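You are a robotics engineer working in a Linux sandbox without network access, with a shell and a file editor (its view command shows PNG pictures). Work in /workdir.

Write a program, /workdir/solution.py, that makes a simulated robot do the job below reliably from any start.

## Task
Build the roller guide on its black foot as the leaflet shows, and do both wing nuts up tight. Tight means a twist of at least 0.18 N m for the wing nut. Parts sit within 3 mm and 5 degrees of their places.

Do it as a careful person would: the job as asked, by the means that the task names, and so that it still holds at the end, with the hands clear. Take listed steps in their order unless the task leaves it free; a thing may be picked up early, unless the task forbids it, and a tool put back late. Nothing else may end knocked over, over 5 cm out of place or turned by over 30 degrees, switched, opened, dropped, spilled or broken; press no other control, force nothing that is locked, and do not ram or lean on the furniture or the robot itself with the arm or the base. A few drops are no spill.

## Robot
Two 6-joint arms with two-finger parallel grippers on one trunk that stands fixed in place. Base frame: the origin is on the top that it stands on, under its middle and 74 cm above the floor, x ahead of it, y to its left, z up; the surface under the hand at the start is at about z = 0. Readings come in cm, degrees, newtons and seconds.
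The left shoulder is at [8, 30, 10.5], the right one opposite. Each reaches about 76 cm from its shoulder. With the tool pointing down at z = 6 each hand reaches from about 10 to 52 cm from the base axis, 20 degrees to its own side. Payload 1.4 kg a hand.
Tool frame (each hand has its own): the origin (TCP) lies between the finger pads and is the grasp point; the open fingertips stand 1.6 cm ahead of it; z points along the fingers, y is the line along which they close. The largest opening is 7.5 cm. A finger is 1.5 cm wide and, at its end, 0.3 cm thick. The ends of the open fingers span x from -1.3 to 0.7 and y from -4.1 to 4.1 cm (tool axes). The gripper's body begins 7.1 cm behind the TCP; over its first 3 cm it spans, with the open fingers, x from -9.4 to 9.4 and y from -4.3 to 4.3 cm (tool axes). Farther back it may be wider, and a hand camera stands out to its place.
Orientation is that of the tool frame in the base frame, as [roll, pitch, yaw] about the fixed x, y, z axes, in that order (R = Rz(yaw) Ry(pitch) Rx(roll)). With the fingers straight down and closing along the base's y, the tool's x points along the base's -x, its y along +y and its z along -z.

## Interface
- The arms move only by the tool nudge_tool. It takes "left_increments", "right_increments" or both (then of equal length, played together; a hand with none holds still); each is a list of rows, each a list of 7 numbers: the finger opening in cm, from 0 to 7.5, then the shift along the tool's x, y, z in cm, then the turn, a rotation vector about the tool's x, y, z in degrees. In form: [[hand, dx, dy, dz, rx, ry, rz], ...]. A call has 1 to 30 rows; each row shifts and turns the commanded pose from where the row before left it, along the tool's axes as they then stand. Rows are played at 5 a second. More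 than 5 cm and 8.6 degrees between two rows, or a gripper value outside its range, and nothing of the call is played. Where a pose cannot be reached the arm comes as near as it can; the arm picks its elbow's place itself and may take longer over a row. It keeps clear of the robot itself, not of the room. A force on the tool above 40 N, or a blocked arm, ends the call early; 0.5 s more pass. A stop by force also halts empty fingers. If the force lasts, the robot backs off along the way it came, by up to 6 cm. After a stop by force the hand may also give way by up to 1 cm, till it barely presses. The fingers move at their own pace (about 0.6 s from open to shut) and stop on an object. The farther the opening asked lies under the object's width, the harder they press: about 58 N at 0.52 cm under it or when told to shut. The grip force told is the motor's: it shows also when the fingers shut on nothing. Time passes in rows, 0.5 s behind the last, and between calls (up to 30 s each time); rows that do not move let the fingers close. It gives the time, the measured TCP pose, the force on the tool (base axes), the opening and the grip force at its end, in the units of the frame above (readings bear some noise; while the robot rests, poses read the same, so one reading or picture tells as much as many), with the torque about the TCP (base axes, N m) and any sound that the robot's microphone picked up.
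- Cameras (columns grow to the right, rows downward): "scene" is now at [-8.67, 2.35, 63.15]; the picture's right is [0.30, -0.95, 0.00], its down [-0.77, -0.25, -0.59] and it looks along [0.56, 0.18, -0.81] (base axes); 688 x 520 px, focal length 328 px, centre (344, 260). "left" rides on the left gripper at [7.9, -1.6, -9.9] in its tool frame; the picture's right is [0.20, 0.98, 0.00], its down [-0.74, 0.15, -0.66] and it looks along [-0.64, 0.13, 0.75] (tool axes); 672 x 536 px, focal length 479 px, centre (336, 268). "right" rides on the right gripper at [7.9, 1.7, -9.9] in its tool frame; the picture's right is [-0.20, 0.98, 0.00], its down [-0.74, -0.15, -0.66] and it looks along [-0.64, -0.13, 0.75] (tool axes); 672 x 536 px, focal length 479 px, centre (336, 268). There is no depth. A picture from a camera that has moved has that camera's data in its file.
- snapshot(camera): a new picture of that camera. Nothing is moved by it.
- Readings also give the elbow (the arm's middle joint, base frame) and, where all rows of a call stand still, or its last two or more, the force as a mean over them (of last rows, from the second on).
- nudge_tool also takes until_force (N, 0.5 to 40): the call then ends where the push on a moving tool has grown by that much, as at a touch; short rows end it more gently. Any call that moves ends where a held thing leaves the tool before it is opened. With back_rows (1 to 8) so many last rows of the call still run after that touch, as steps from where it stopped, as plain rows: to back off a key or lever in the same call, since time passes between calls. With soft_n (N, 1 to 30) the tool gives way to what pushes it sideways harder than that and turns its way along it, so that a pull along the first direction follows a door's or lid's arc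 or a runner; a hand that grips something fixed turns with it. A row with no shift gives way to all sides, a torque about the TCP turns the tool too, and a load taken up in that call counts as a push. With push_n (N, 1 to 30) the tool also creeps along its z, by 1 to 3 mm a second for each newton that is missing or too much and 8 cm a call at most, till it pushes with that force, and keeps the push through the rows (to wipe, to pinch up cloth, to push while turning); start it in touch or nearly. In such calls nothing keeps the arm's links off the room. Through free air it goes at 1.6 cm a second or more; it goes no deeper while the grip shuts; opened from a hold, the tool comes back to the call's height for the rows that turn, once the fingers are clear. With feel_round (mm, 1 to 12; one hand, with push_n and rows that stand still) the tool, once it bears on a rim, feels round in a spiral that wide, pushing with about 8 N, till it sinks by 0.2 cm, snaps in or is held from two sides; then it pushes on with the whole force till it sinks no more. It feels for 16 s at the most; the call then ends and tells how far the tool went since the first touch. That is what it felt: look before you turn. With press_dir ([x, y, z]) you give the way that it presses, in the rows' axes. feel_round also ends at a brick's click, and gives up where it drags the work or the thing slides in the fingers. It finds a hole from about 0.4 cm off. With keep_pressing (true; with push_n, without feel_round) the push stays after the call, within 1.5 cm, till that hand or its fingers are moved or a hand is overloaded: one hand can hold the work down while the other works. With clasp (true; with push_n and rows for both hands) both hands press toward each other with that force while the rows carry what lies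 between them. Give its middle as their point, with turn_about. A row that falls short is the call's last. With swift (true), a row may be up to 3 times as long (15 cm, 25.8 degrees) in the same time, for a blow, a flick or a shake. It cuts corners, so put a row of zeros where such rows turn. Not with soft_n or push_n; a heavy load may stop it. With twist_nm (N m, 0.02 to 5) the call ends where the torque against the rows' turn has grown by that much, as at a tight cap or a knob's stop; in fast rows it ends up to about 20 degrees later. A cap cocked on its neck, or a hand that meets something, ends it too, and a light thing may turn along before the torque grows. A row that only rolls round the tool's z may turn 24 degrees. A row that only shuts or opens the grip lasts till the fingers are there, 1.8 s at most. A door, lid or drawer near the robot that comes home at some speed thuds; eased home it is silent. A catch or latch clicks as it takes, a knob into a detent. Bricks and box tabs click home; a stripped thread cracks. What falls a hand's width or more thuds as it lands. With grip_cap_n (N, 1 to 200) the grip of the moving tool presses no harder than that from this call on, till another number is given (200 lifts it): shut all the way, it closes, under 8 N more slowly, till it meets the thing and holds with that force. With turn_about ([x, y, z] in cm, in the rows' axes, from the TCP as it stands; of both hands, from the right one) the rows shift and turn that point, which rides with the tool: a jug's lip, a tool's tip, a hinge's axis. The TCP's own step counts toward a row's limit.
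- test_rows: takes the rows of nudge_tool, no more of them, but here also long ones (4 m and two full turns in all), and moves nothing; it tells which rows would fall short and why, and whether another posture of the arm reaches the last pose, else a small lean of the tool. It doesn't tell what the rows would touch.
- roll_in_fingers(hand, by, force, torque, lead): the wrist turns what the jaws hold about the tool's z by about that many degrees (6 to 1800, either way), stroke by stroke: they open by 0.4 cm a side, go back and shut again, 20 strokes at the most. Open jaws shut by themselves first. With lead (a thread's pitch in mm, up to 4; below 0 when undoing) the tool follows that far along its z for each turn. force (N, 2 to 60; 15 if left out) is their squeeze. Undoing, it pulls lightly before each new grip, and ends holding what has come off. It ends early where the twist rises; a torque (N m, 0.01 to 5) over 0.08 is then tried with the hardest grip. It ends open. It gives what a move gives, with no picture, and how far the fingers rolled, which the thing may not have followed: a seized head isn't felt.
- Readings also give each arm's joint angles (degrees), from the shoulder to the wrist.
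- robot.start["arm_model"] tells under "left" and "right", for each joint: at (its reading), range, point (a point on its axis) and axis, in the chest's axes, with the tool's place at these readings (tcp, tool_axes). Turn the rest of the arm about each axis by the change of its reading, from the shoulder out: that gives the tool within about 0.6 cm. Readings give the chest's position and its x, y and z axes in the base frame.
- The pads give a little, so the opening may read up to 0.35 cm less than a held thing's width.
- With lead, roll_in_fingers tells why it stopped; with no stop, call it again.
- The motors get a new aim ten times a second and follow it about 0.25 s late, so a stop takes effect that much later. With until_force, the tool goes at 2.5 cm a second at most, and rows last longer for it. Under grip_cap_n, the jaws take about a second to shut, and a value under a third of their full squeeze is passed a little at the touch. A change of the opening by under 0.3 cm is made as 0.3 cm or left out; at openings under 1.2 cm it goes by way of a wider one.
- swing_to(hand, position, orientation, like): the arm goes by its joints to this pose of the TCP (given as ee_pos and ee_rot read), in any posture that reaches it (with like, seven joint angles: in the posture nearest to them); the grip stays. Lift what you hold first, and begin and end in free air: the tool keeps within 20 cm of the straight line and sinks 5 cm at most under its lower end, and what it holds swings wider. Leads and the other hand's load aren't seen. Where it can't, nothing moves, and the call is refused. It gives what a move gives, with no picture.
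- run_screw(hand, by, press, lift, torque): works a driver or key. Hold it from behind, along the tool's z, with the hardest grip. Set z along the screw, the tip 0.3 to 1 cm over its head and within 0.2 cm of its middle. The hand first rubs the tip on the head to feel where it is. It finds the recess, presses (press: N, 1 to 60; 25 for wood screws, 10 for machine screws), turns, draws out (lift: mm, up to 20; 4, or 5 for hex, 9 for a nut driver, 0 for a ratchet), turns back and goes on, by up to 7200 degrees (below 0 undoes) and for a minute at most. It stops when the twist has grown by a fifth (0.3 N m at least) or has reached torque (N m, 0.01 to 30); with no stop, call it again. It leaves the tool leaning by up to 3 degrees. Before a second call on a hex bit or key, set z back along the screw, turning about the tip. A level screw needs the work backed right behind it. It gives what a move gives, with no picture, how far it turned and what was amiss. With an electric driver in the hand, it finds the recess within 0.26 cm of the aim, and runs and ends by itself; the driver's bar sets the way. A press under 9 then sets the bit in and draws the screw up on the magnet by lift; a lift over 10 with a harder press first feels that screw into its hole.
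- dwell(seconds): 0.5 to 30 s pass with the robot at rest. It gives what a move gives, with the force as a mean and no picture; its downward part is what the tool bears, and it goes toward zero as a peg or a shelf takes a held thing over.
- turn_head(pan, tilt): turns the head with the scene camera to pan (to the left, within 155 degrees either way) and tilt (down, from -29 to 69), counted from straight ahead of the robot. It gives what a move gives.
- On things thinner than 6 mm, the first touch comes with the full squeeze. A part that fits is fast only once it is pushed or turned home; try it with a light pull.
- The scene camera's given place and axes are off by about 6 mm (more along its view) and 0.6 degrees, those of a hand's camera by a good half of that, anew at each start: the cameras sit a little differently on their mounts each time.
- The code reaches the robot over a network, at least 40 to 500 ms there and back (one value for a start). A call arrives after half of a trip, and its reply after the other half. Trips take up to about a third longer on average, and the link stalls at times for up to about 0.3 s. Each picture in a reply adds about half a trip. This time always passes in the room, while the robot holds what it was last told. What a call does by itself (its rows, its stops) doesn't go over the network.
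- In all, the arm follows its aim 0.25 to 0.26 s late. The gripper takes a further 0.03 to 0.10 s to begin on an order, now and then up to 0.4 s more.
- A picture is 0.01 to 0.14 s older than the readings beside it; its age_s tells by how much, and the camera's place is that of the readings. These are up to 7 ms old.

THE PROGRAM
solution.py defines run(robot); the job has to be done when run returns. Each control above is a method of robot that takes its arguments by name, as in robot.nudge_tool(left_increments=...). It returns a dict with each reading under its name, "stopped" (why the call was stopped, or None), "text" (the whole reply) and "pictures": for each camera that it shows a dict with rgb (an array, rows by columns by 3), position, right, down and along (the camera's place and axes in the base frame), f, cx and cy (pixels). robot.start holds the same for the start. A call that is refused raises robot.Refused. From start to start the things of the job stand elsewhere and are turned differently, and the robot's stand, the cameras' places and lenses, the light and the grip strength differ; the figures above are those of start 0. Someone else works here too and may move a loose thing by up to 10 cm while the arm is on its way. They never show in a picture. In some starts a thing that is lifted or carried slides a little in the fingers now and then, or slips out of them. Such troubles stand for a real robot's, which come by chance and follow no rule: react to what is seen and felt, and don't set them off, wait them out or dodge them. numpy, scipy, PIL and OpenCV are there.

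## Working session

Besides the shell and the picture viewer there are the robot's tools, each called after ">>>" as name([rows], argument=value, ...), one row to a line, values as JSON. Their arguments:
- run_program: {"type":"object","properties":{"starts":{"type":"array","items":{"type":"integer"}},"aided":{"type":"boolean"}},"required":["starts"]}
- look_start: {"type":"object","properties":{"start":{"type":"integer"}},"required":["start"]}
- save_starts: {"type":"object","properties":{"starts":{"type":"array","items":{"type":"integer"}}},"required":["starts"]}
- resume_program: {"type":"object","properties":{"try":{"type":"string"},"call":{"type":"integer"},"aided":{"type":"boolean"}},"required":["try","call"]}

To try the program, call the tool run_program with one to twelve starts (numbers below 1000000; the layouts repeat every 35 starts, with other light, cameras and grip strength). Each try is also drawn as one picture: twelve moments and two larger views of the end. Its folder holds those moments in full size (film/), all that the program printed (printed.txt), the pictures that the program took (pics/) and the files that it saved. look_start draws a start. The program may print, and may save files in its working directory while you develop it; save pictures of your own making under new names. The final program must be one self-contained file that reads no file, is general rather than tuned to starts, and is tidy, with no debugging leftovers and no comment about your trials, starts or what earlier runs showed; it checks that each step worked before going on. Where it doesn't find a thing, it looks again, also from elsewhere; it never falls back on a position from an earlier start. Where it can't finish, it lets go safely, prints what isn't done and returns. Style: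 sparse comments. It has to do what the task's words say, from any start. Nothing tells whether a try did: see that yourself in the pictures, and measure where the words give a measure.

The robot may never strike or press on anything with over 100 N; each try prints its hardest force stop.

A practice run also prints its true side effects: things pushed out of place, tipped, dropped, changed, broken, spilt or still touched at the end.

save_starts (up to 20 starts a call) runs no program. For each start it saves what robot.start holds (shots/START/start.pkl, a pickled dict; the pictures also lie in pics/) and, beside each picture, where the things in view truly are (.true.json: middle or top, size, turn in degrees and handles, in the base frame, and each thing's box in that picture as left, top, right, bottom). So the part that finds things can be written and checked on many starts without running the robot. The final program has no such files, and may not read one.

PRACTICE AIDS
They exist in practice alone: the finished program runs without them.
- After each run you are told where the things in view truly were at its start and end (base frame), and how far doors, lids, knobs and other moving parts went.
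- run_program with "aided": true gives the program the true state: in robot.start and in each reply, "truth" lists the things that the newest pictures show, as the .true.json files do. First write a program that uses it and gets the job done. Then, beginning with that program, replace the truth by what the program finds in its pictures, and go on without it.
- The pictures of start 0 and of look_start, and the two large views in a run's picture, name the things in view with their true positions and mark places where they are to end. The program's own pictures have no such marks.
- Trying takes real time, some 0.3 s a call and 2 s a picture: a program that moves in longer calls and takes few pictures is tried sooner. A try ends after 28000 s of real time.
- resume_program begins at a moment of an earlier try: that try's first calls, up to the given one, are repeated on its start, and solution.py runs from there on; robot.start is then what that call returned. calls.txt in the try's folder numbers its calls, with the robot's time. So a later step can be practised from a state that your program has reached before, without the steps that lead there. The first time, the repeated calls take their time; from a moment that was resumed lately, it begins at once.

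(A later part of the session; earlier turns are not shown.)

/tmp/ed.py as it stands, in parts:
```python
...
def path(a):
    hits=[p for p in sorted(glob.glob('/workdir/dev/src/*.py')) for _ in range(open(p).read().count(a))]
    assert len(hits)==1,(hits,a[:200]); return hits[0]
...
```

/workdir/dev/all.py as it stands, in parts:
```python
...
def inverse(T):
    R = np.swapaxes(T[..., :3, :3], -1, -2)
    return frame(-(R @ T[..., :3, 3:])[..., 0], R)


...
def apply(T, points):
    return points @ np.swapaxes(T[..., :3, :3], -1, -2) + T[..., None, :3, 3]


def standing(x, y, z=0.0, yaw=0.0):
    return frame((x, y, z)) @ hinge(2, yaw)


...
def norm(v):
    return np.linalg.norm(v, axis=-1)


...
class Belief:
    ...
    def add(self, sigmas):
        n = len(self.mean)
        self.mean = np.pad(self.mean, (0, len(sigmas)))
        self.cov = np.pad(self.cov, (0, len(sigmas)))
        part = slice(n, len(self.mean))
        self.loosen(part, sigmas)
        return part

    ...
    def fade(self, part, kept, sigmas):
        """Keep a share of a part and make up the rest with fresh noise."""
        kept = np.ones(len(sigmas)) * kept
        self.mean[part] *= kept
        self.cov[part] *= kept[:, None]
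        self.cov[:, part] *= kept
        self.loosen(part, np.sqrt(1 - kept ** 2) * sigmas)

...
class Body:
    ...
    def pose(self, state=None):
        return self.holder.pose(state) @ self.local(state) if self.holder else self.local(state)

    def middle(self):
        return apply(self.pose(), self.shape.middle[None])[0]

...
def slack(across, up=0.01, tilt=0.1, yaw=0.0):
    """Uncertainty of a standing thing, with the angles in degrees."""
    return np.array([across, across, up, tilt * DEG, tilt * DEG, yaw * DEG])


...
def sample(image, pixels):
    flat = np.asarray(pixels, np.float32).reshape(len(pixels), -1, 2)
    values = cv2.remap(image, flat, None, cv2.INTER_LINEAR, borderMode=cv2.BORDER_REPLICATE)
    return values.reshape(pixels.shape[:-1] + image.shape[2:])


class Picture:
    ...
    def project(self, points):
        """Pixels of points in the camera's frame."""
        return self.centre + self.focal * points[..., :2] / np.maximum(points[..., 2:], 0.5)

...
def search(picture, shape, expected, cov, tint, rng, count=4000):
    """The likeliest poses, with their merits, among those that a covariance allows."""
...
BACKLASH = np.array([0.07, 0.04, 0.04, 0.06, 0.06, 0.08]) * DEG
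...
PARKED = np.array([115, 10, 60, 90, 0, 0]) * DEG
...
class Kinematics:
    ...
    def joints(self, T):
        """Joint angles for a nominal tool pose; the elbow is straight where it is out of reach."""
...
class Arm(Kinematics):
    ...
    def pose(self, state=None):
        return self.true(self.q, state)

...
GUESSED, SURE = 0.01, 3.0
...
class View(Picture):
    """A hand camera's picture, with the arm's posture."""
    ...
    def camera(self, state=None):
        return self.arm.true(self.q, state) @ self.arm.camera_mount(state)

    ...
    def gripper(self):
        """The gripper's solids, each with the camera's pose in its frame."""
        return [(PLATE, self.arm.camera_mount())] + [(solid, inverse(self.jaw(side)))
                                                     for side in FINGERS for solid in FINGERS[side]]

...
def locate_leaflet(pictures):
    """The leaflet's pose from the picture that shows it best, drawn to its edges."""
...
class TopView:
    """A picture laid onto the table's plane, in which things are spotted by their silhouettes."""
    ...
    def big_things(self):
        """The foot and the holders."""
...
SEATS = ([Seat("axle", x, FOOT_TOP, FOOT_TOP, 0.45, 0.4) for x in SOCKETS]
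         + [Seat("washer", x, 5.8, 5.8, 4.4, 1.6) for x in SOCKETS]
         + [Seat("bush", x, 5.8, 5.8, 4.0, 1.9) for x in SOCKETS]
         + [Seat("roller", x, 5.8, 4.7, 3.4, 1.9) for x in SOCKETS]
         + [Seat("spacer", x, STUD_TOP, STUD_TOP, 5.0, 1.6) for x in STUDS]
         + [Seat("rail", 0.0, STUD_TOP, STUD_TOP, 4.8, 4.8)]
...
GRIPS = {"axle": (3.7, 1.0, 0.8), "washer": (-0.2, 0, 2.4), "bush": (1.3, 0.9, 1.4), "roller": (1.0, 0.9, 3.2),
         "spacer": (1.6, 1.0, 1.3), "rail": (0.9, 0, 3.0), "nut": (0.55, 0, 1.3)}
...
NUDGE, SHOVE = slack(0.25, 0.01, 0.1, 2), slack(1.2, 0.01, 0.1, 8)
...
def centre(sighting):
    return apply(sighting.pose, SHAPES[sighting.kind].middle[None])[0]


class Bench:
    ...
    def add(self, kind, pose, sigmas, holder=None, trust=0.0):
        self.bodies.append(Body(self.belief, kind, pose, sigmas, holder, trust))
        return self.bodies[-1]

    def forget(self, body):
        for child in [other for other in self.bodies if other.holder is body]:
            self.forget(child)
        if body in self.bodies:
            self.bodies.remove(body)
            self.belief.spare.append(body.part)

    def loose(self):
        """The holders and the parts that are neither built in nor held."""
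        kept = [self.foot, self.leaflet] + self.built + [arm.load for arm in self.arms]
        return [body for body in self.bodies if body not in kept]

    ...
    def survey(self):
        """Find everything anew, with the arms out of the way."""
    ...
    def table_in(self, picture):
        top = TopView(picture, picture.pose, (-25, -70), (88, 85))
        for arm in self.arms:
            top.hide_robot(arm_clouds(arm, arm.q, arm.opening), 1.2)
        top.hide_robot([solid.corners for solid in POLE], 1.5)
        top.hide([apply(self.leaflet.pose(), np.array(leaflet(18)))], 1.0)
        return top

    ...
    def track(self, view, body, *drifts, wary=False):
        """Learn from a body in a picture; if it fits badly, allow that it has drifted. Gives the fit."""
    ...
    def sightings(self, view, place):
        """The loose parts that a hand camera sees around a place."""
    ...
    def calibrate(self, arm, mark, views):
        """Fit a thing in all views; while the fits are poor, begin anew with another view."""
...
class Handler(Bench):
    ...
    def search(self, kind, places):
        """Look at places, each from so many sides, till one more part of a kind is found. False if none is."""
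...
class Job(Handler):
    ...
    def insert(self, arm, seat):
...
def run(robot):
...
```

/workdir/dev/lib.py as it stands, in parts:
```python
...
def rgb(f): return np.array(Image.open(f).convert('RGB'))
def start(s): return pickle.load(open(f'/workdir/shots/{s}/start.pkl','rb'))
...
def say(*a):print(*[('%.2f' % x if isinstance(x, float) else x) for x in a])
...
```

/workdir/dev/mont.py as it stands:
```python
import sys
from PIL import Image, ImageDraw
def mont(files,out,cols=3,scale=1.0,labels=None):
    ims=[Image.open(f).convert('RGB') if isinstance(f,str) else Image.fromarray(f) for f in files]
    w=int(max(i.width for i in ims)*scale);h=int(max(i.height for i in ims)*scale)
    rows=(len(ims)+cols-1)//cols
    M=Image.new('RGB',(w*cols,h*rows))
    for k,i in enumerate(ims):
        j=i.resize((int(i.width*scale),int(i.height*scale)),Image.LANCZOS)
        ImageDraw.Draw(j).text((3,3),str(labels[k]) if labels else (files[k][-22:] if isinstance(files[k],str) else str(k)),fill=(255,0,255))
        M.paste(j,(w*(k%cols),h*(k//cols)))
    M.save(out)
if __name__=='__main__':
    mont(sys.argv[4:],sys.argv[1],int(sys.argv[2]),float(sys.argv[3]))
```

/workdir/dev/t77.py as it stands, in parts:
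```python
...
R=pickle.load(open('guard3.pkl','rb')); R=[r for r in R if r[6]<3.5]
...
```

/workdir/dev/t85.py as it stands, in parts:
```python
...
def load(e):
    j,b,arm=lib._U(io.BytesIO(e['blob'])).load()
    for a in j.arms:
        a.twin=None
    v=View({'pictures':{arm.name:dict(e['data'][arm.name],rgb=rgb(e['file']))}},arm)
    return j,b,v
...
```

View /tmp/m.png

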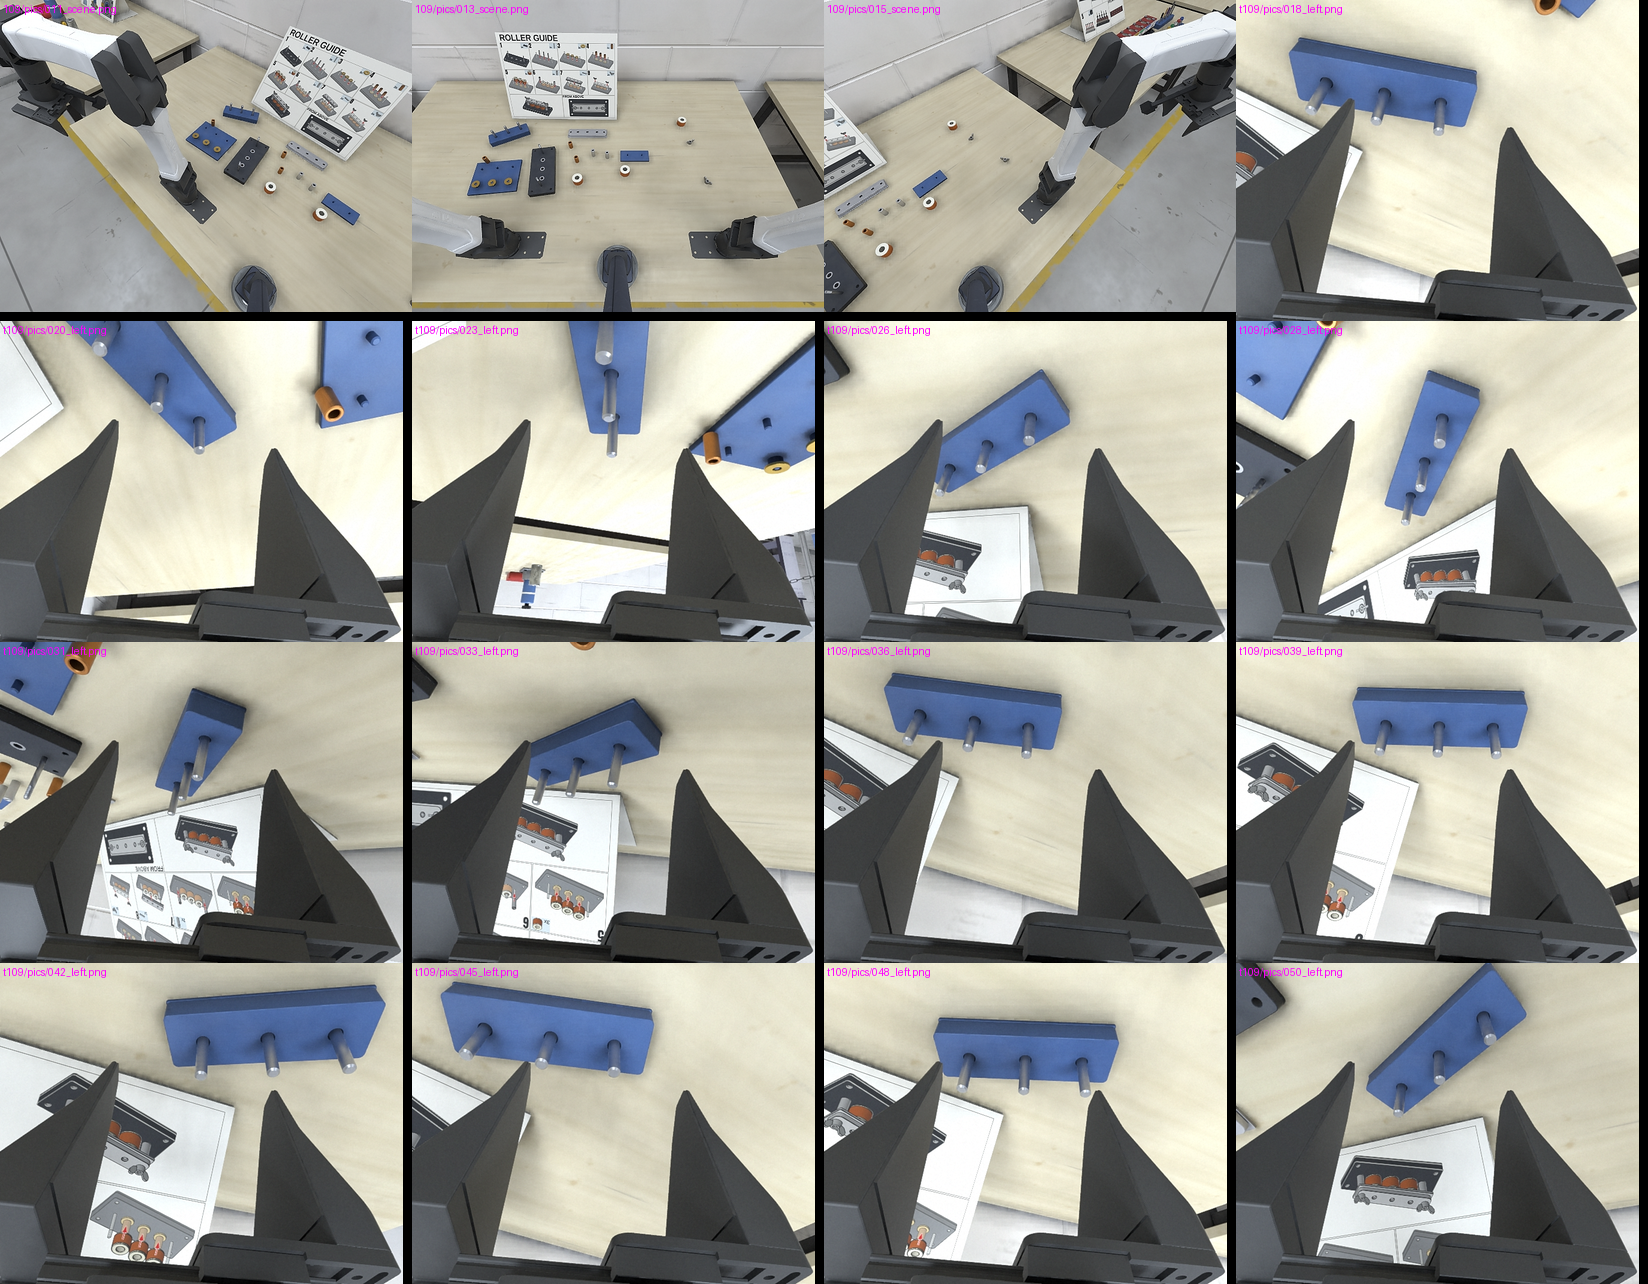

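```bash
cd /workdir/dev; export OMP_NUM_THREADS=1; cat > t90.py <<'EOF'
"""offline survey from a run's first three scene pictures (no log needed)"""
from lib import *
import lib,time
A=pickle.load(open('/workdir/dev/layouts.pkl','rb'))
def loadpic(f):
    d=json.load(open(f[:-3]+'json')); return d
class Still:
    class Refused(Exception):pass
    def __init__(s,run,n):
        s.start=start(n if glob.glob(f'/workdir/shots/{n}') else n%35); s.fs=sorted((f for f in glob.glob(run+'/pics/*scene.png') if '/000_' not in f),key=lambda f:int(f.split('/')[-1].split('_')[0]))
    def turn_head(s,**k): pass
    def snapshot(s,camera):
        f=s.fs.pop(0); d=loadpic(f); return {'pictures':{'scene':dict(d,rgb=rgb(f))}}
def surveyed(run):
    n=int(run.split('start')[-1]); j=Job(Still(run,n)); j.park=lambda a:None
    for a in j.arms: a.q=PARKED*(np.sign(a.base[1]),1,1,1,1,1)
    j.survey(); return j,n
if __name__=='__main__':
    print(loadpic('/workdir/runs/039_start109/pics/011_scene.png'))
    j,n=surveyed(sys.argv[1])
EOF
python t90.py ../runs/039_start109
```

```text
{'position': [-10.66, 5.33, 62.98], 'right': [0.7064, -0.7078, 0.0], 'down': [-0.5798, -0.5786, -0.5737], 'along': [0.406, 0.4052, -0.8191], 'f': 356.7, 'cx': 344.0, 'cy': 260.0, 'age_s': 0.042}
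survey lea(62,22)1.0 foo(39,-62)0.9 sta(45,41)0.6 boa(27,40)0.6 tra(36,-6)1.0 spa(36,-8)0.0 spa(36,-3)0.0 rai(46,12)1.0 bus(33,14)0.9 bus(40,17)0.9 spa(36,9)0.9 rol(26,13)0.9 spa(35,4)0.9 rol(29,-2)0.8 rol(51,-25)0.6 nut(25,-29)0.6 bus(33,46)0.6 nut(42,-27)0.5 was(24,35)0.4 was(23,45)0.4 was(24,40)0.4 axl(43,45)0.3 axl(47,37)0.2 axl(45,41)0.2
```

```bash
cd /workdir/dev; export OMP_NUM_THREADS=1; cat > t91.py <<'EOF'
from t90 import *
run=sys.argv[1]; n=int(run.split('start')[-1]); R=Still(run,n); j=Job(R)
for a in j.arms: a.q=PARKED*(np.sign(a.base[1]),1,1,1,1,1)
pics=[Picture(R.snapshot('scene')['pictures']['scene']) for _ in range(3)]
j.leaflet=j.add("leaflet", locate_leaflet(pics), slack(1.2, 0.05, 0.5, 2), trust=1)
ims=[]
for p in pics:
    top=j.table_in(p)
    print([(s.kind,centre(s).round(),round(s.merit,2)) for s in top.big_things()], p.wood)
    im=np.zeros(top.shown.shape+(3,),np.uint8); im[top.shown]=(120,100,60); im[top.odd&top.shown]=(200,200,200); im[top.black&top.shown]=(255,0,0); im[top.blue&top.shown]=(0,0,255); ims.append(im[::-1,::-1].transpose(1,0,2).copy())
mont(ims,'/tmp/m.png',2,0.8)
EOF
python t91.py ../runs/039_start109
```

```text
[('foot', array([29., 25.,  3.]), np.float64(0.92)), ('tray', array([36., -7.,  1.]), np.float64(0.97)), ('board', array([27., 40.,  1.]), np.float64(0.96)), ('stand', array([45., 40.,  1.]), np.float64(0.94))] [ 0.03  -0.111  5.217]
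[('foot', array([29., 25.,  3.]), np.float64(0.93)), ('tray', array([35., -6.,  1.]), np.float64(0.97)), ('board', array([27., 41.,  1.]), np.float64(0.95)), ('stand', array([45., 41.,  1.]), np.float64(0.94))] [ 0.029 -0.109  5.235]
[('foot', array([ 35., -59.,   3.]), np.float64(0.67)), ('foot', array([ 37., -62.,   3.]), np.float64(0.66)), ('foot', array([ 39., -62.,   3.]), np.float64(0.66)), ('foot', array([ 39., -62.,   3.]), np.float64(0.66)), ('foot', array([ 39., -62.,   3.]), np.float64(0.66)), ('foot', array([ 39., -62.,   3.]), np.float64(0.66)), ('tray', array([36., -5.,  1.]), np.float64(0.96))] [ 0.03  -0.112  5.243]
```

View /tmp/m.png

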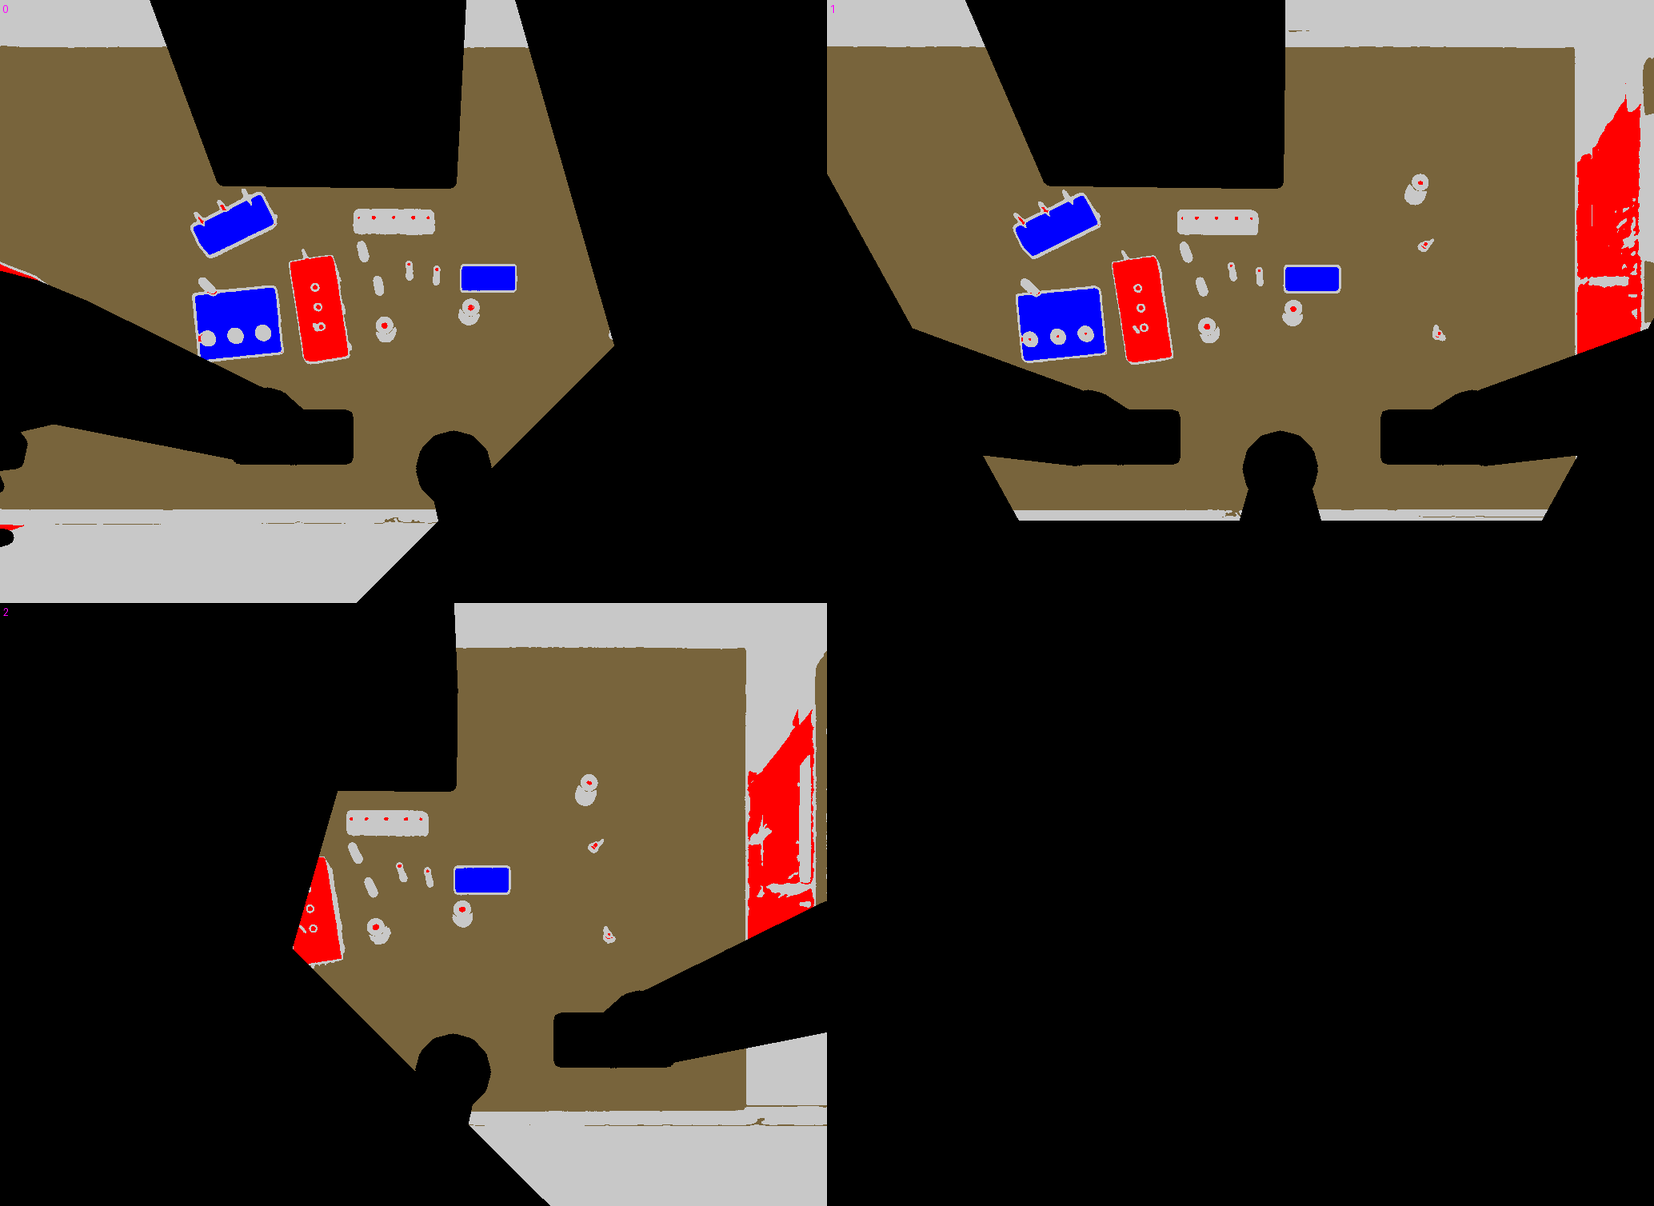

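```bash
cd /workdir/dev; export OMP_NUM_THREADS=1; cat > t92.py <<'EOF'
import glob,re,collections,numpy as np
H=collections.defaultdict(list);G=collections.defaultdict(list)
for f in glob.glob('../runs/03[678]_*/say.txt'):
    L=open(f).read().split('\n')
    for i,l in enumerate(L):
        for key,D in ((' in hand',H),(' at grasp',G)):
            if key in l:
                m=re.search(r'see (\w+) ([\d.]+)/(\d+)',L[i-1])
                if m: D[m[1]].append((float(m[2]),int(m[3]),f.split('/')[2][2:]+':'+l.split()[0]))
for name,D in(('hand',H),('grasp',G)):
    for k,v in D.items():
        v.sort(); print(name,k,len(v),'med',v[len(v)//2][:2],v[:4])
EOF
python t92.py; ls ../runs | tail -60 | tr '\n' ' '; sed -n 40,70p lib.py
```

```text
hand axle 72 med (0.95, 160) [(0.71, 158, '6_start20:57'), (0.76, 178, '6_start22:53'), (0.78, 153, '6_start23:35'), (0.78, 164, '6_start22:33')]
hand washer 74 med (0.92, 187) [(0.78, 188, '8_start99:125'), (0.79, 186, '8_start75:120'), (0.79, 190, '6_start16:131'), (0.82, 184, '8_start102:144')]
hand bush 65 med (0.97, 129) [(0.84, 132, '8_start82:266'), (0.86, 138, '6_start22:145'), (0.88, 126, '8_start75:208'), (0.88, 134, '8_start71:230')]
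hand roller 63 med (0.92, 569) [(0.71, 545, '6_start20:232'), (0.75, 555, '8_start95:249'), (0.75, 567, '6_start7:219'), (0.76, 551, '6_start20:287')]
hand spacer 43 med (0.95, 150) [(0.72, 101, '6_start18:375'), (0.81, 131, '6_start8:303'), (0.81, 135, '6_start22:297'), (0.83, 137, '8_start75:327')]
hand rail 20 med (0.8, 1622) [(0.71, 1361, '8_start71:353'), (0.75, 1404, '6_start19:339'), (0.75, 1446, '8_start95:332'), (0.75, 1546, '8_start104:359')]
hand nut 55 med (0.82, 367) [(0.74, 372, '6_start24:584'), (0.75, 380, '8_start88:527'), (0.76, 351, '8_start95:642'), (0.76, 398, '6_start22:522')]
grasp axle 97 med (0.9, 218) [(0.67, 193, '6_start19:30'), (0.72, 195, '6_start19:34'), (0.79, 207, '6_start23:32'), (0.8, 197, '6_start18:56')]
grasp washer 89 med (0.86, 247) [(0.65, 248, '8_start101:100'), (0.65, 254, '6_start29:91'), (0.66, 248, '8_start99:140'), (0.66, 249, '8_start96:120')]
grasp bush 81 med (0.9, 258) [(0.7, 185, '6_start22:142'), (0.75, 178, '6_start1:214'), (0.8, 205, '6_start12:203'), (0.8, 251, '8_start102:225')]
grasp roller 84 med (0.9, 658) [(0.75, 548, '8_start101:264'), (0.81, 681, '6_start24:263'), (0.82, 625, '6_start20:284'), (0.83, 635, '8_start88:262')]
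grasp spacer 64 med (0.86, 263) [(0.56, 94, '6_start18:489'), (0.57, 96, '6_start18:487'), (0.64, 94, '6_start18:368'), (0.64, 95, '6_start18:491')]
grasp rail 34 med (0.8, 1451) [(0.69, 1612, '6_start24:357'), (0.72, 1645, '8_start95:329'), (0.73, 1998, '6_start16:331'), (0.74, 1496, '8_start71:350')]
grasp nut 66 med (0.8, 438) [(0.53, 412, '6_start24:546'), (0.61, 423, '6_start24:542'), (0.72, 442, '6_start19:552'), (0.72, 446, '6_start8:338')]
033_start29 033_start31 033_start47 033_start50 033_start52 033_start56 033_start6 033_start68 034_start28 034_start50 034_start52 035_start11 035_start13 035_start27 035_start28 035_start29 035_start31 035_start47 035_start50 035_start52 035_start56 035_start6 035_start68 036_start1 036_start12 036_start16 036_start18 036_start19 036_start20 036_start22 036_start23 036_start24 036_start29 036_start7 036_start8 037_start12 038_start101 038_start102 038_start104 038_start71 038_start75 038_start82 038_start88 038_start91 038_start93 038_start95 038_start96 038_start99 039_start105 039_start106 039_start107 039_start108 039_start109 039_start110 039_start111 039_start112 039_start113 039_start114 039_start115 039_start116     if isinstance(_v, type): setattr(_mod, _k, _v)
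class _U(pickle.Unpickler):
    def persistent_load(s, k): return None
def state(path): return _U(open(path,'rb')).load()
def shot(run,n): return next(d for d in loadrun(run)[1] if d['n']==n)
```

```bash
cd /workdir/dev; export OMP_NUM_THREADS=1; cat > t93.py <<'EOF'
"""rebuilds run 039_start108 round the false rail, from pictures alone"""
from t90 import *
run='/workdir/runs/039_start108'
def viewof(j,name,opening):
    f=f'{run}/pics/{name}.png'; arm=j.arms['right' in name]; d=dict(loadpic(f),rgb=rgb(f))
    arm.q=arm.joints(Picture(d).pose@inverse(arm.nominal_mount)); arm.opening=opening
    j.belief.fade(arm.lash,0,BACKLASH)
    return View({'pictures':{arm.name:d}},arm)
def rebuilt():
    j,n=surveyed(run)
    for b in j.loose():
        if b.kind in('axle','washer','bush','roller'): j.forget(b)
    for s in SEATS[:12]:
        p=j.add(s.kind,standing(s.x,0,s.rest),slack(.06,.03,.5),j.foot,SURE); p.seat=s; j.built.append(p)
    arm=j.arms[1]
    j.calibrate(arm,j.foot,[viewof(j,f'{k}_right',7.5) for k in(343,345,348,350,352,354,357)])
    return j,arm
if __name__=='__main__':
    import lib; note0=lib.note; lib.note=lambda *a:None
    j,arm=rebuilt(); ims=[]
    for name,op in(('359_right',2.9),('363_right',2.9),('378_right',1.3),('382_right',2.8),('384_right',2.9),('406_right',2.8),('408_right',7.5),('411_right',7.5)):
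        v=viewof(j,name,op); f=j.track(v,j.foot,NUDGE); print(name,f.score)
        place=j.foot.middle(); top=TopView(v,v.camera(),place[:2]-17,place[:2]+17,v.gripper())
        print([(s.kind,centre(s).round(1),round(s.merit,2)) for s in j.sightings(v,place)])
        im=np.zeros(top.shown.shape+(3,),np.uint8); im[top.shown]=(120,100,60); im[top.grey&top.shown]=(200,200,200); im[top.dim&top.shown]=(255,0,0)
        ims+=[cv2.resize(v.rgb.astype(np.uint8),(420,335)),cv2.resize(im,(335,335),interpolation=0)]
    mont(ims,'/tmp/m.png',4,1)
EOF
python t93.py
```

```text
survey lea(57,17)1.0 sta(39,33)0.6 boa(20,42)0.6 foo(15,9)0.9 tra(30,-6)0.9 spa(30,-8)0.0 spa(30,-3)0.0 bus(45,20)0.9 rai(38,-7)0.9 bus(18,27)0.9 spa(26,-20)0.9 rol(26,12)0.9 rol(21,-15)0.8 spa(41,-19)0.8 spa(40,11)0.7 spa(14,-8)0.7 bus(37,47)0.6 nut(34,12)0.5 nut(27,10)0.5 spa(32,16)0.4 axl(38,28)0.3 axl(40,37)0.3 axl(39,33)0.2 nut(12,-1)0.2 axl(11,12)0.2 bus(19,47)0.2 bus(17,42)0.2 axl(47,4)0.2 bus(16,39)0.2 was(18,43)0.1 was(19,48)0.1 was(16,38)0.1
calibrated 0 0.87
359_right 0.7514787554576745
[('axle', array([16.9,  6.7,  2. ]), np.float64(0.69)), ('nut', array([14. ,  1.8,  2.4]), np.float64(0.55))]
363_right 0.0
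[]
378_right 0.8168839681950353
[('spacer', array([10.4,  1.8,  2.2]), np.float64(0.61)), ('spacer', array([9.9, 4.2, 2.2]), np.float64(0.67)), ('nut', array([9.5, 6.3, 2.4]), np.float64(0.71)), ('nut', array([8.1, 3.3, 2.4]), np.float64(0.47))]
382_right 0.8813504432544147
[]
384_right 0.0
[]
406_right 0.836391071673491
[('nut', array([21.4, 12.7,  0.8]), np.float64(0.58)), ('nut', array([13.1, 13.1,  2.4]), np.float64(0.53))]
408_right 0.8201024930599807
[('nut', array([16.1,  5.6,  2.4]), np.float64(0.69))]
411_right 0.9007319273945574
[('nut', array([21.4, 11.7,  0.8]), np.float64(0.73)), ('nut', array([11.2,  9.4,  2.4]), np.float64(0.77))]
```

View /tmp/m.png

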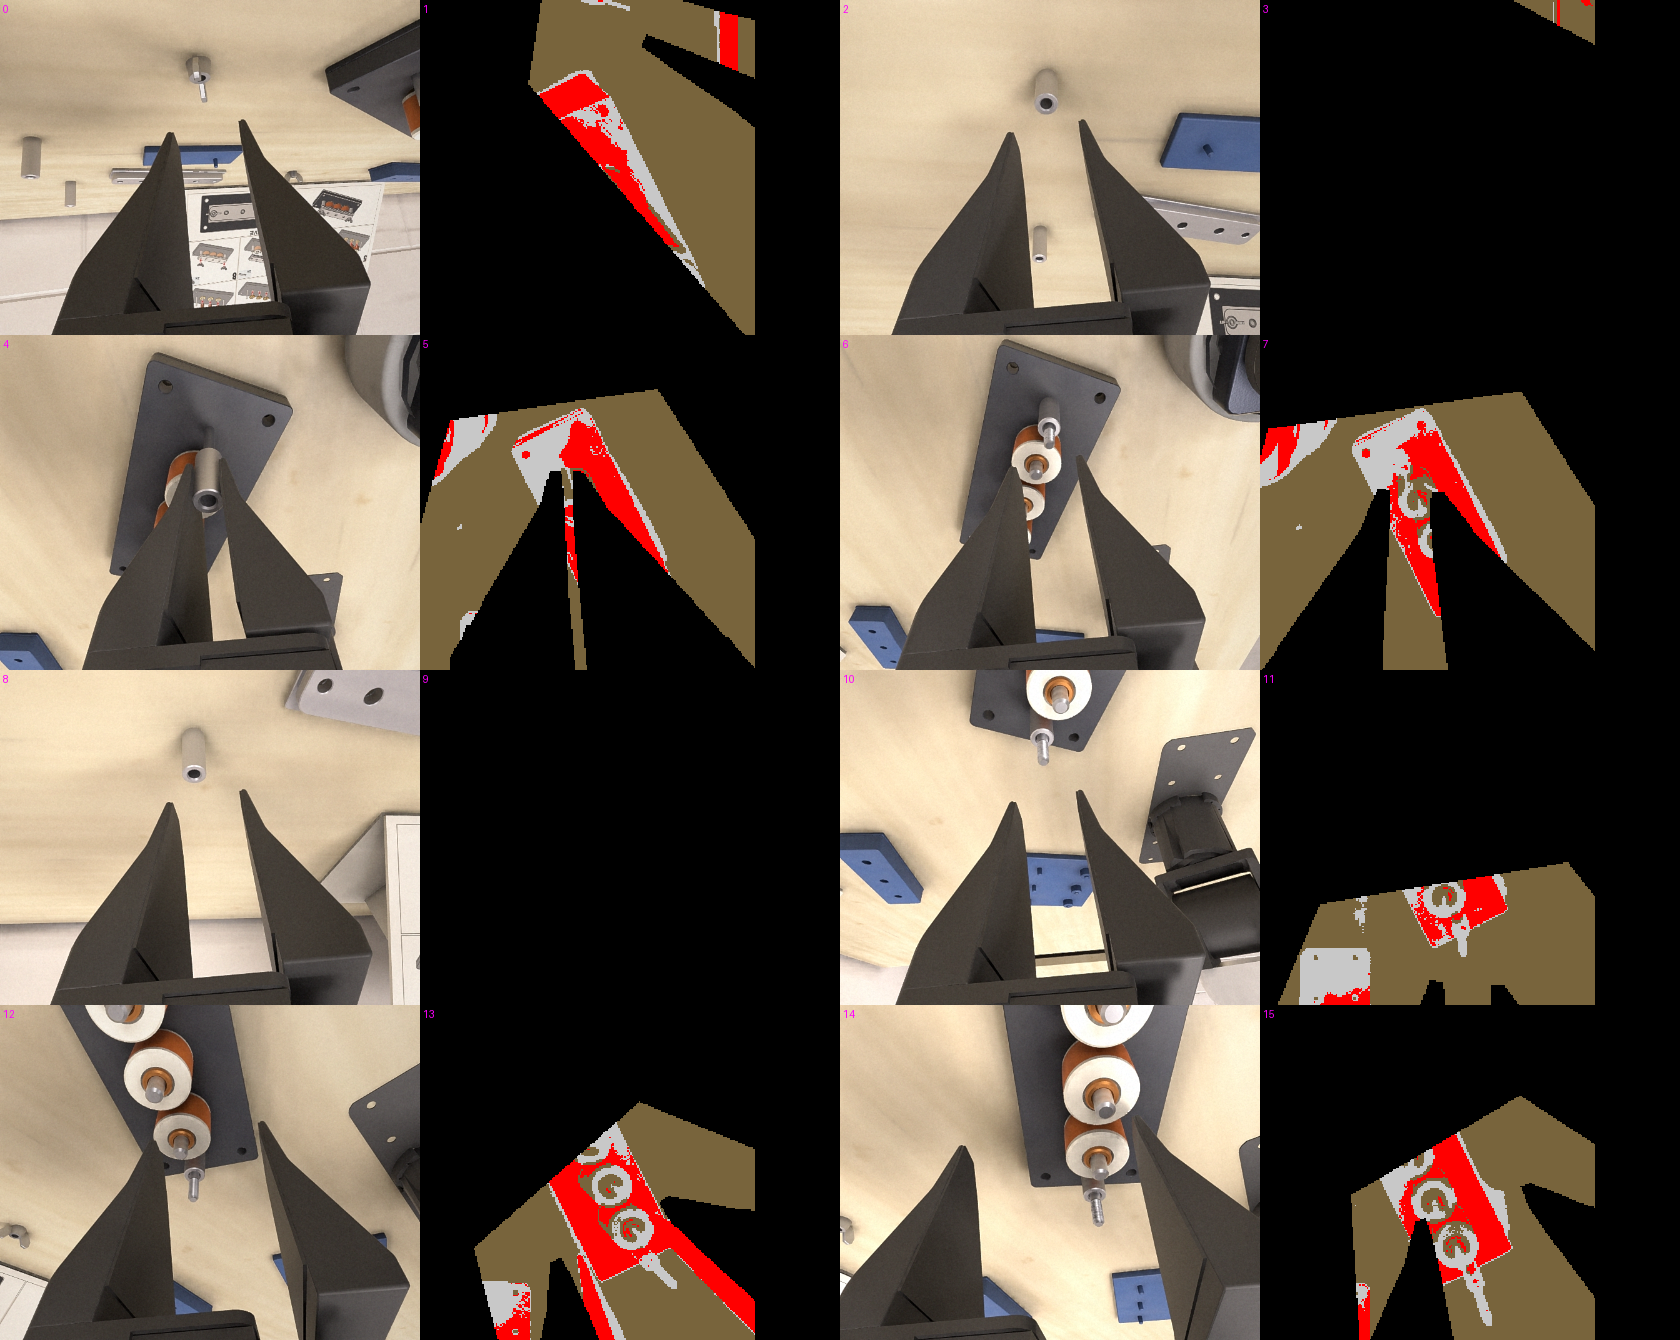

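```bash
cd /workdir/dev; export OMP_NUM_THREADS=1
cat > t94.py <<'EOF'
"""survey against the true layouts, over all runs: t94.py part parts"""
from t90 import *
lib.say=lambda *a:None
runs={}
for r in sorted(glob.glob('/workdir/runs/0*_start*')):
    if int(r.split('/')[-1][:3])>=21 and len(glob.glob(r+'/pics/*scene.png'))>=4 and not glob.glob(r+'/resum*'):
        fs=Still(r,0).fs
        if abs(loadpic(fs[0])['right'][0]-.707)<.03 and abs(loadpic(fs[2])['right'][0]+.707)<.03 and int(fs[0].split('/')[-1].split('_')[0])<20: runs[int(r.split('start')[-1])]=r
def score(s):
    j,n=surveyed(runs[s])
    T=[(NAMES[k],np.array(t['centre'])) for k,L in A[s%35].items() for t in L]
    B=[b for b in j.bodies if b.kind in GRIPS or b.kind=='foot']
    miss=['%s(%.0f,%.0f)'%(k[:3],*p[:2]) for k,p in T if not any(b.kind==k and norm(b.middle()-p)<3 for b in B)]
    extra=['%s(%.0f,%.0f)%.1f'%(b.kind[:3],*b.middle()[:2],b.trust) for b in B if b.trust>GUESSED and not any(b.kind==k and norm(b.middle()-p)<3 for k,p in T)]
    print(s,'M',*miss,'| X',*extra,flush=True)
if __name__=='__main__':
    a=sys.argv[1:]
    for s in (sorted(runs)[int(a[0][1:])::2] if a[0][0]=='p' else map(int,a)): score(s)
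EOF
cat > sv.sh <<'EOF'
#!/bin/bash
cd /workdir/dev; export OMP_NUM_THREADS=1
python t94.py p0 > /tmp/s0 2>&1 & python t94.py p1 > /tmp/s1 2>&1; wait; sort -n /tmp/s0 /tmp/s1 > $1
echo runs $(wc -l < $1) missed $(cut -d'|' -f1 $1 | grep -o '(' | wc -l) extra $(cut -d'|' -f2 $1 | grep -o '(' | wc -l)
EOF
chmod +x sv.sh; time ./sv.sh /tmp/sv0; grep '(' /tmp/sv0 | cut -c1-220
```

```text
runs 60 missed 11 extra 88
1 M | X nut(38,14)0.9
7 M | X bus(34,58)0.6 was(22,45)0.3 was(21,40)0.3
8 M | X nut(41,-19)0.8 nut(28,11)0.7
16 M | X nut(44,-10)0.8 was(29,44)0.3 axl(54,34)0.2
18 M | X was(28,45)0.4 axl(48,39)0.3 axl(4,-6)0.2
19 M | X bus(21,37)0.6 was(29,44)0.4 axl(46,37)0.2 axl(49,40)0.2
20 M | X was(18,34)0.4 was(17,39)0.3
22 M | X nut(31,3)0.8 bus(13,33)0.6
23 M | X bus(41,49)0.6 was(28,43)0.4 was(26,48)0.4
24 M was(18,54) was(16,50) was(14,45) | X nut(37,-5)0.5 nut(46,9)0.5 axl(6,18)0.2 nut(7,80)0.2 axl(6,-3)0.2
27 M | X nut(38,-17)0.8
28 M | X nut(21,-1)0.5 axl(6,-3)0.2
29 M nut(12,-37) | X
33 M rol(3,12) | X nut(4,13)0.4
56 M | X nut(45,21)0.2
71 M | X nut(39,14)0.9
75 M | X was(26,41)0.3 axl(42,48)0.3
88 M | X was(29,45)0.4 axl(48,39)0.2
91 M | X axl(50,28)0.2 nut(47,33)0.2
93 M | X bus(43,50)0.6 was(29,49)0.4 was(30,45)0.3
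95 M | X bus(15,38)0.6 bus(43,67)0.3
96 M | X nut(16,-8)0.8 nut(61,-29)0.8 spa(56,-4)0.3 nut(54,-4)0.2 nut(68,-5)0.2 axl(64,-5)0.2
99 M nut(12,-37) | X
101 M rol(8,2) | X nut(8,1)0.5
102 M | X axl(34,27)0.2 axl(40,24)0.2 nut(48,-16)0.2 axl(30,29)0.2 axl(63,19)0.2
104 M | X nut(18,4)0.8 nut(45,8)0.8 spa(47,-22)0.5
106 M | X nut(39,15)0.9
108 M rol(34,14) nut(41,12) nut(15,-9) | X spa(40,11)0.7 spa(14,-8)0.7 nut(34,12)0.5 nut(27,10)0.5 spa(32,16)0.4 nut(12,-1)0.2 axl(11,12)0.2 bus(19,47)0.2 bus(17,42)0.2 axl(47,4)0.2 bus(16,39)0.2
109 M foo(30,25) | X foo(39,-62)0.9
110 M | X was(25,40)0.3 axl(41,48)0.2
112 M | X was(22,38)0.4 was(22,43)0.4 bus(34,56)0.3 bus(36,58)0.3 rai(59,11)0.3 rai(60,26)0.2 rai(60,39)0.2
113 M | X nut(28,10)0.8 nut(41,-19)0.8
114 M | X nut(44,26)0.2 nut(6,-2)0.2 nut(7,2)0.2
115 M | X axl(6,4)0.2
real	5m8.519s
user	9m56.895s
sys	0m5.842s
```

```bash
cd /workdir/dev; export OMP_NUM_THREADS=1; cat > t91.py <<'EOF'
from t90 import *
ims=[]
for run in sys.argv[1:]:
    n=int(run.split('start')[-1]); R=Still(run,n); j=Job(R)
    for a in j.arms: a.q=PARKED*(np.sign(a.base[1]),1,1,1,1,1)
    pics=[Picture(R.snapshot('scene')['pictures']['scene']) for _ in range(3)]
    j.leaflet=j.add("leaflet", locate_leaflet(pics), slack(1.2, 0.05, 0.5, 2), trust=1)
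    p=pics[1]; top=j.table_in(p); print(p.wood)
    im=np.zeros(top.shown.shape+(3,),np.uint8); im[:]=(120,100,60)
    for m,c in((top.odd,(90,90,90)),(top.grey,(160,160,160)),(top.white,(255,255,255)),(top.black,(0,0,0)),(top.blue,(0,0,255)),(top.orange,(255,90,0)),(top.gold,(255,220,0)),(~top.shown,(0,60,0))): im[m]=c
    cells=np.dstack(np.meshgrid(np.arange(-25,88,.15),np.arange(-70,85,.15),[0.0])); raw=sample(p.rgb,p.project(apply(inverse(p.pose),cells))).astype(np.uint8)
    ims+=[x[250:850,180:560][::-1,::-1].transpose(1,0,2).copy() for x in(raw,im)]
mont(ims,'/tmp/m.png',2,1.4)
EOF
python t91.py ../runs/039_start108 ../runs/036_start24
```

```text
[ 0.038 -0.15   5.524]
[ 0.055 -0.153  5.081]
```

View /tmp/m.png

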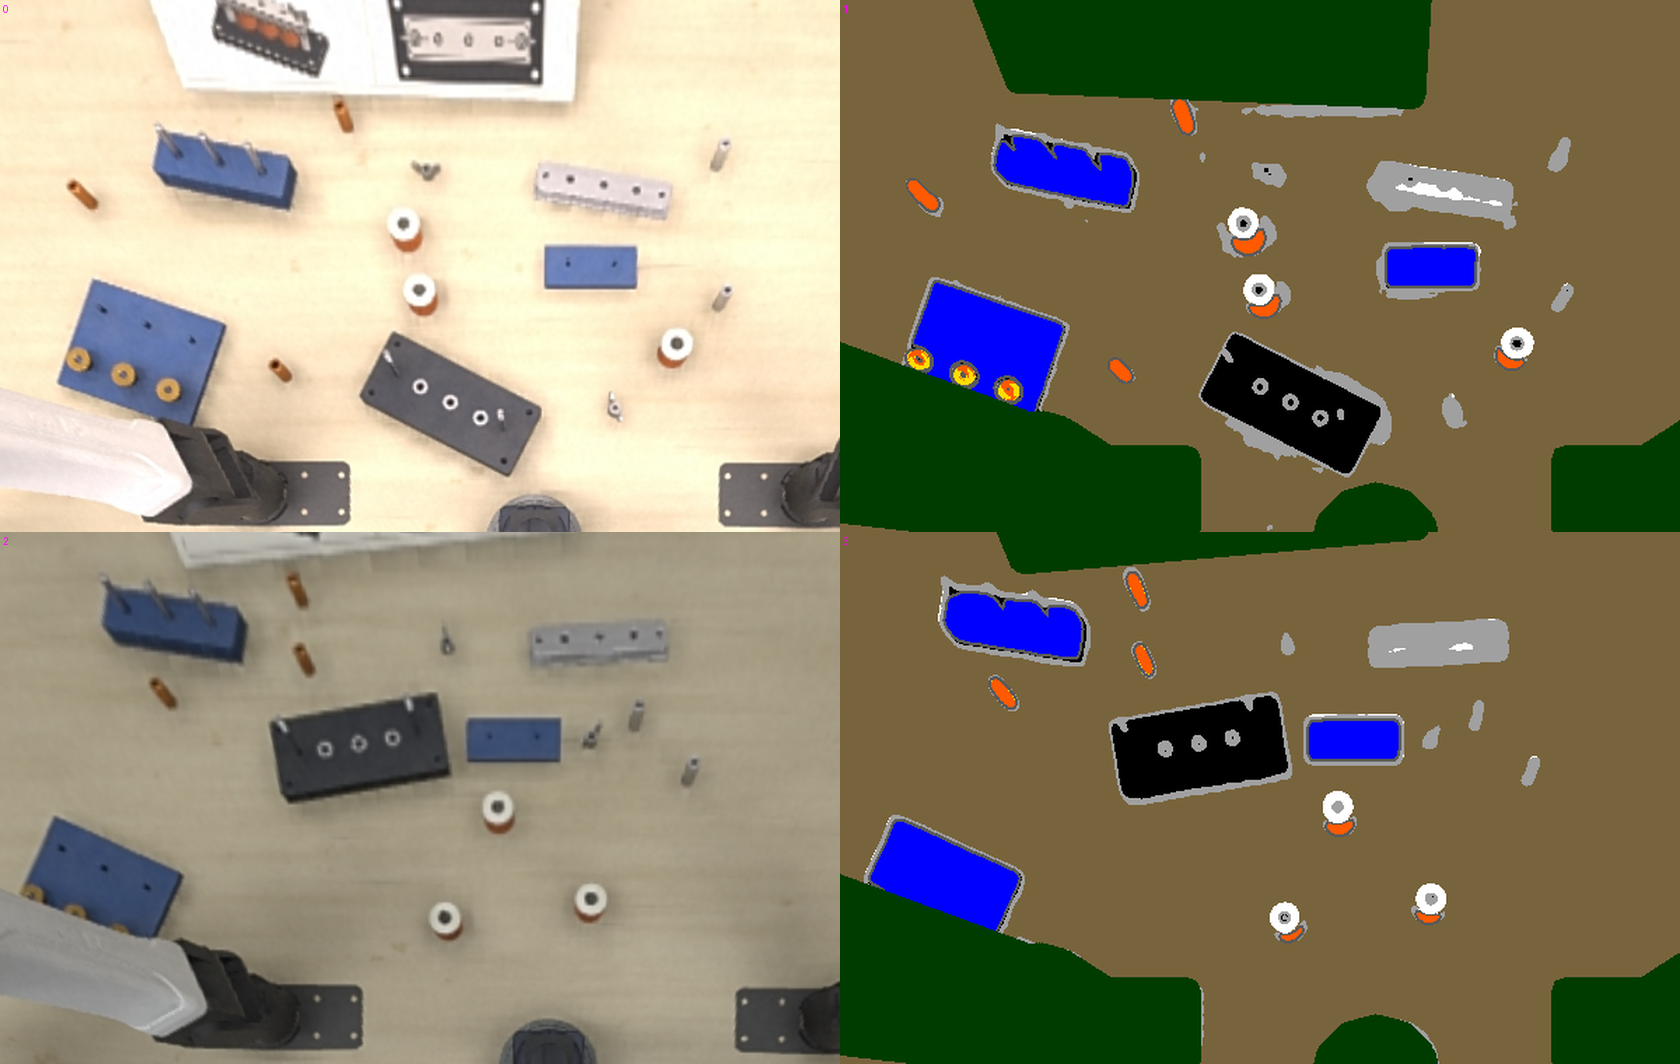

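```bash
cd /workdir/dev; export OMP_NUM_THREADS=1; cat > /tmp/a.py <<'EOF'
import sys; sys.path.insert(0,'/workdir/dev')
from t90 import *
for f in('108/pics/013_scene','109/pics/020_left','108/pics/411_right','110/pics/013_scene'):
    f='/workdir/runs/039_start'+f+'.png'
    if not glob.glob(f): continue
    p=Picture(dict(loadpic(f),rgb=rgb(f))); c=p.colour.reshape(-1,3); s=cv2.GaussianBlur(p.rgb,(0,0),.8).reshape(-1,3)
    w=(c[:,0]-c[:,1]>.1)&(c[:,0]<.22)&(c[:,1]>-.3)&(c[:,2]>4.3)
    print(f[-24:],p.wood)
    for g in range(150,256,15):
        k=w&(s[:,1]>=g)&(s[:,1]<g+15)
        if k.sum()>200: print('  ',g,k.sum(),np.median(s[k],0).round(),np.median(c[k],0)[:2])
import collections
n=collections.Counter(); 
for r in sorted(glob.glob('/workdir/runs/03[689]_*')):
    fs=sorted(glob.glob(r+'/pics/*.png'))
    o=[]
    for cam in('scene','left','right'):
        x=[f for f in fs if cam in f][1:][::1 if cam=='scene' else 12]
        o.append(np.max([(rgb(f)[...,0]>252).mean() for f in x]) if x else 0)
    if max(o)>.15: print(r[-8:],np.round(o,2),end='; ')
EOF
python /tmp/a.py
```

```text
rt108/pics/013_scene.png [ 0.038 -0.15   5.524]
   150 2255 [177. 158. 137.] [ 0.109 -0.132]
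   165 3597 [190. 174. 163.] [ 0.082 -0.049]
   180 4319 [208. 189. 169.] [ 0.092 -0.107]
   195 9184 [225. 204. 177.] [ 0.103 -0.146]
   210 19093 [243. 219. 188.] [ 0.107 -0.154]
   225 50475 [254. 233. 200.] [ 0.079 -0.155]
   240 94160 [254. 249. 213.] [ 0.021 -0.152]
art109/pics/020_left.png [ 0.017 -0.102  5.469]
   150 1431 [163. 159. 142.] [ 0.02  -0.113]
   165 5048 [178. 174. 154.] [ 0.021 -0.12 ]
   180 5642 [193. 189. 169.] [ 0.02  -0.107]
   195 6846 [207. 203. 183.] [ 0.019 -0.103]
   210 20405 [225. 221. 198.] [ 0.019 -0.104]
   225 39620 [236. 232. 209.] [ 0.017 -0.102]
   240 37502 [250. 246. 222.] [ 0.013 -0.099]
rt108/pics/411_right.png [ 0.106 -0.169  5.35 ]
   150 4815 [176. 158. 132.] [ 0.112 -0.185]
   165 8492 [194. 174. 145.] [ 0.113 -0.182]
   180 34368 [212. 189. 158.] [ 0.114 -0.176]
   195 42653 [226. 202. 169.] [ 0.111 -0.173]
   210 29186 [242. 217. 183.] [ 0.107 -0.17 ]
   225 38610 [254. 234. 198.] [ 0.079 -0.165]
   240 31157 [254. 245. 210.] [ 0.037 -0.153]
_start16 [0.02 0.64 0.  ]; _start18 [0.   0.28 0.13]; _start23 [0.02 0.51 0.  ]; start104 [0.02 0.16 0.03]; _start71 [0.02 0.22 0.  ]; start105 [0.   0.16 0.  ]; start108 [0.66 0.05 0.1 ]; start109 [0.01 0.18 0.  ]; start116 [0.01 0.21 0.  ]; 
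```

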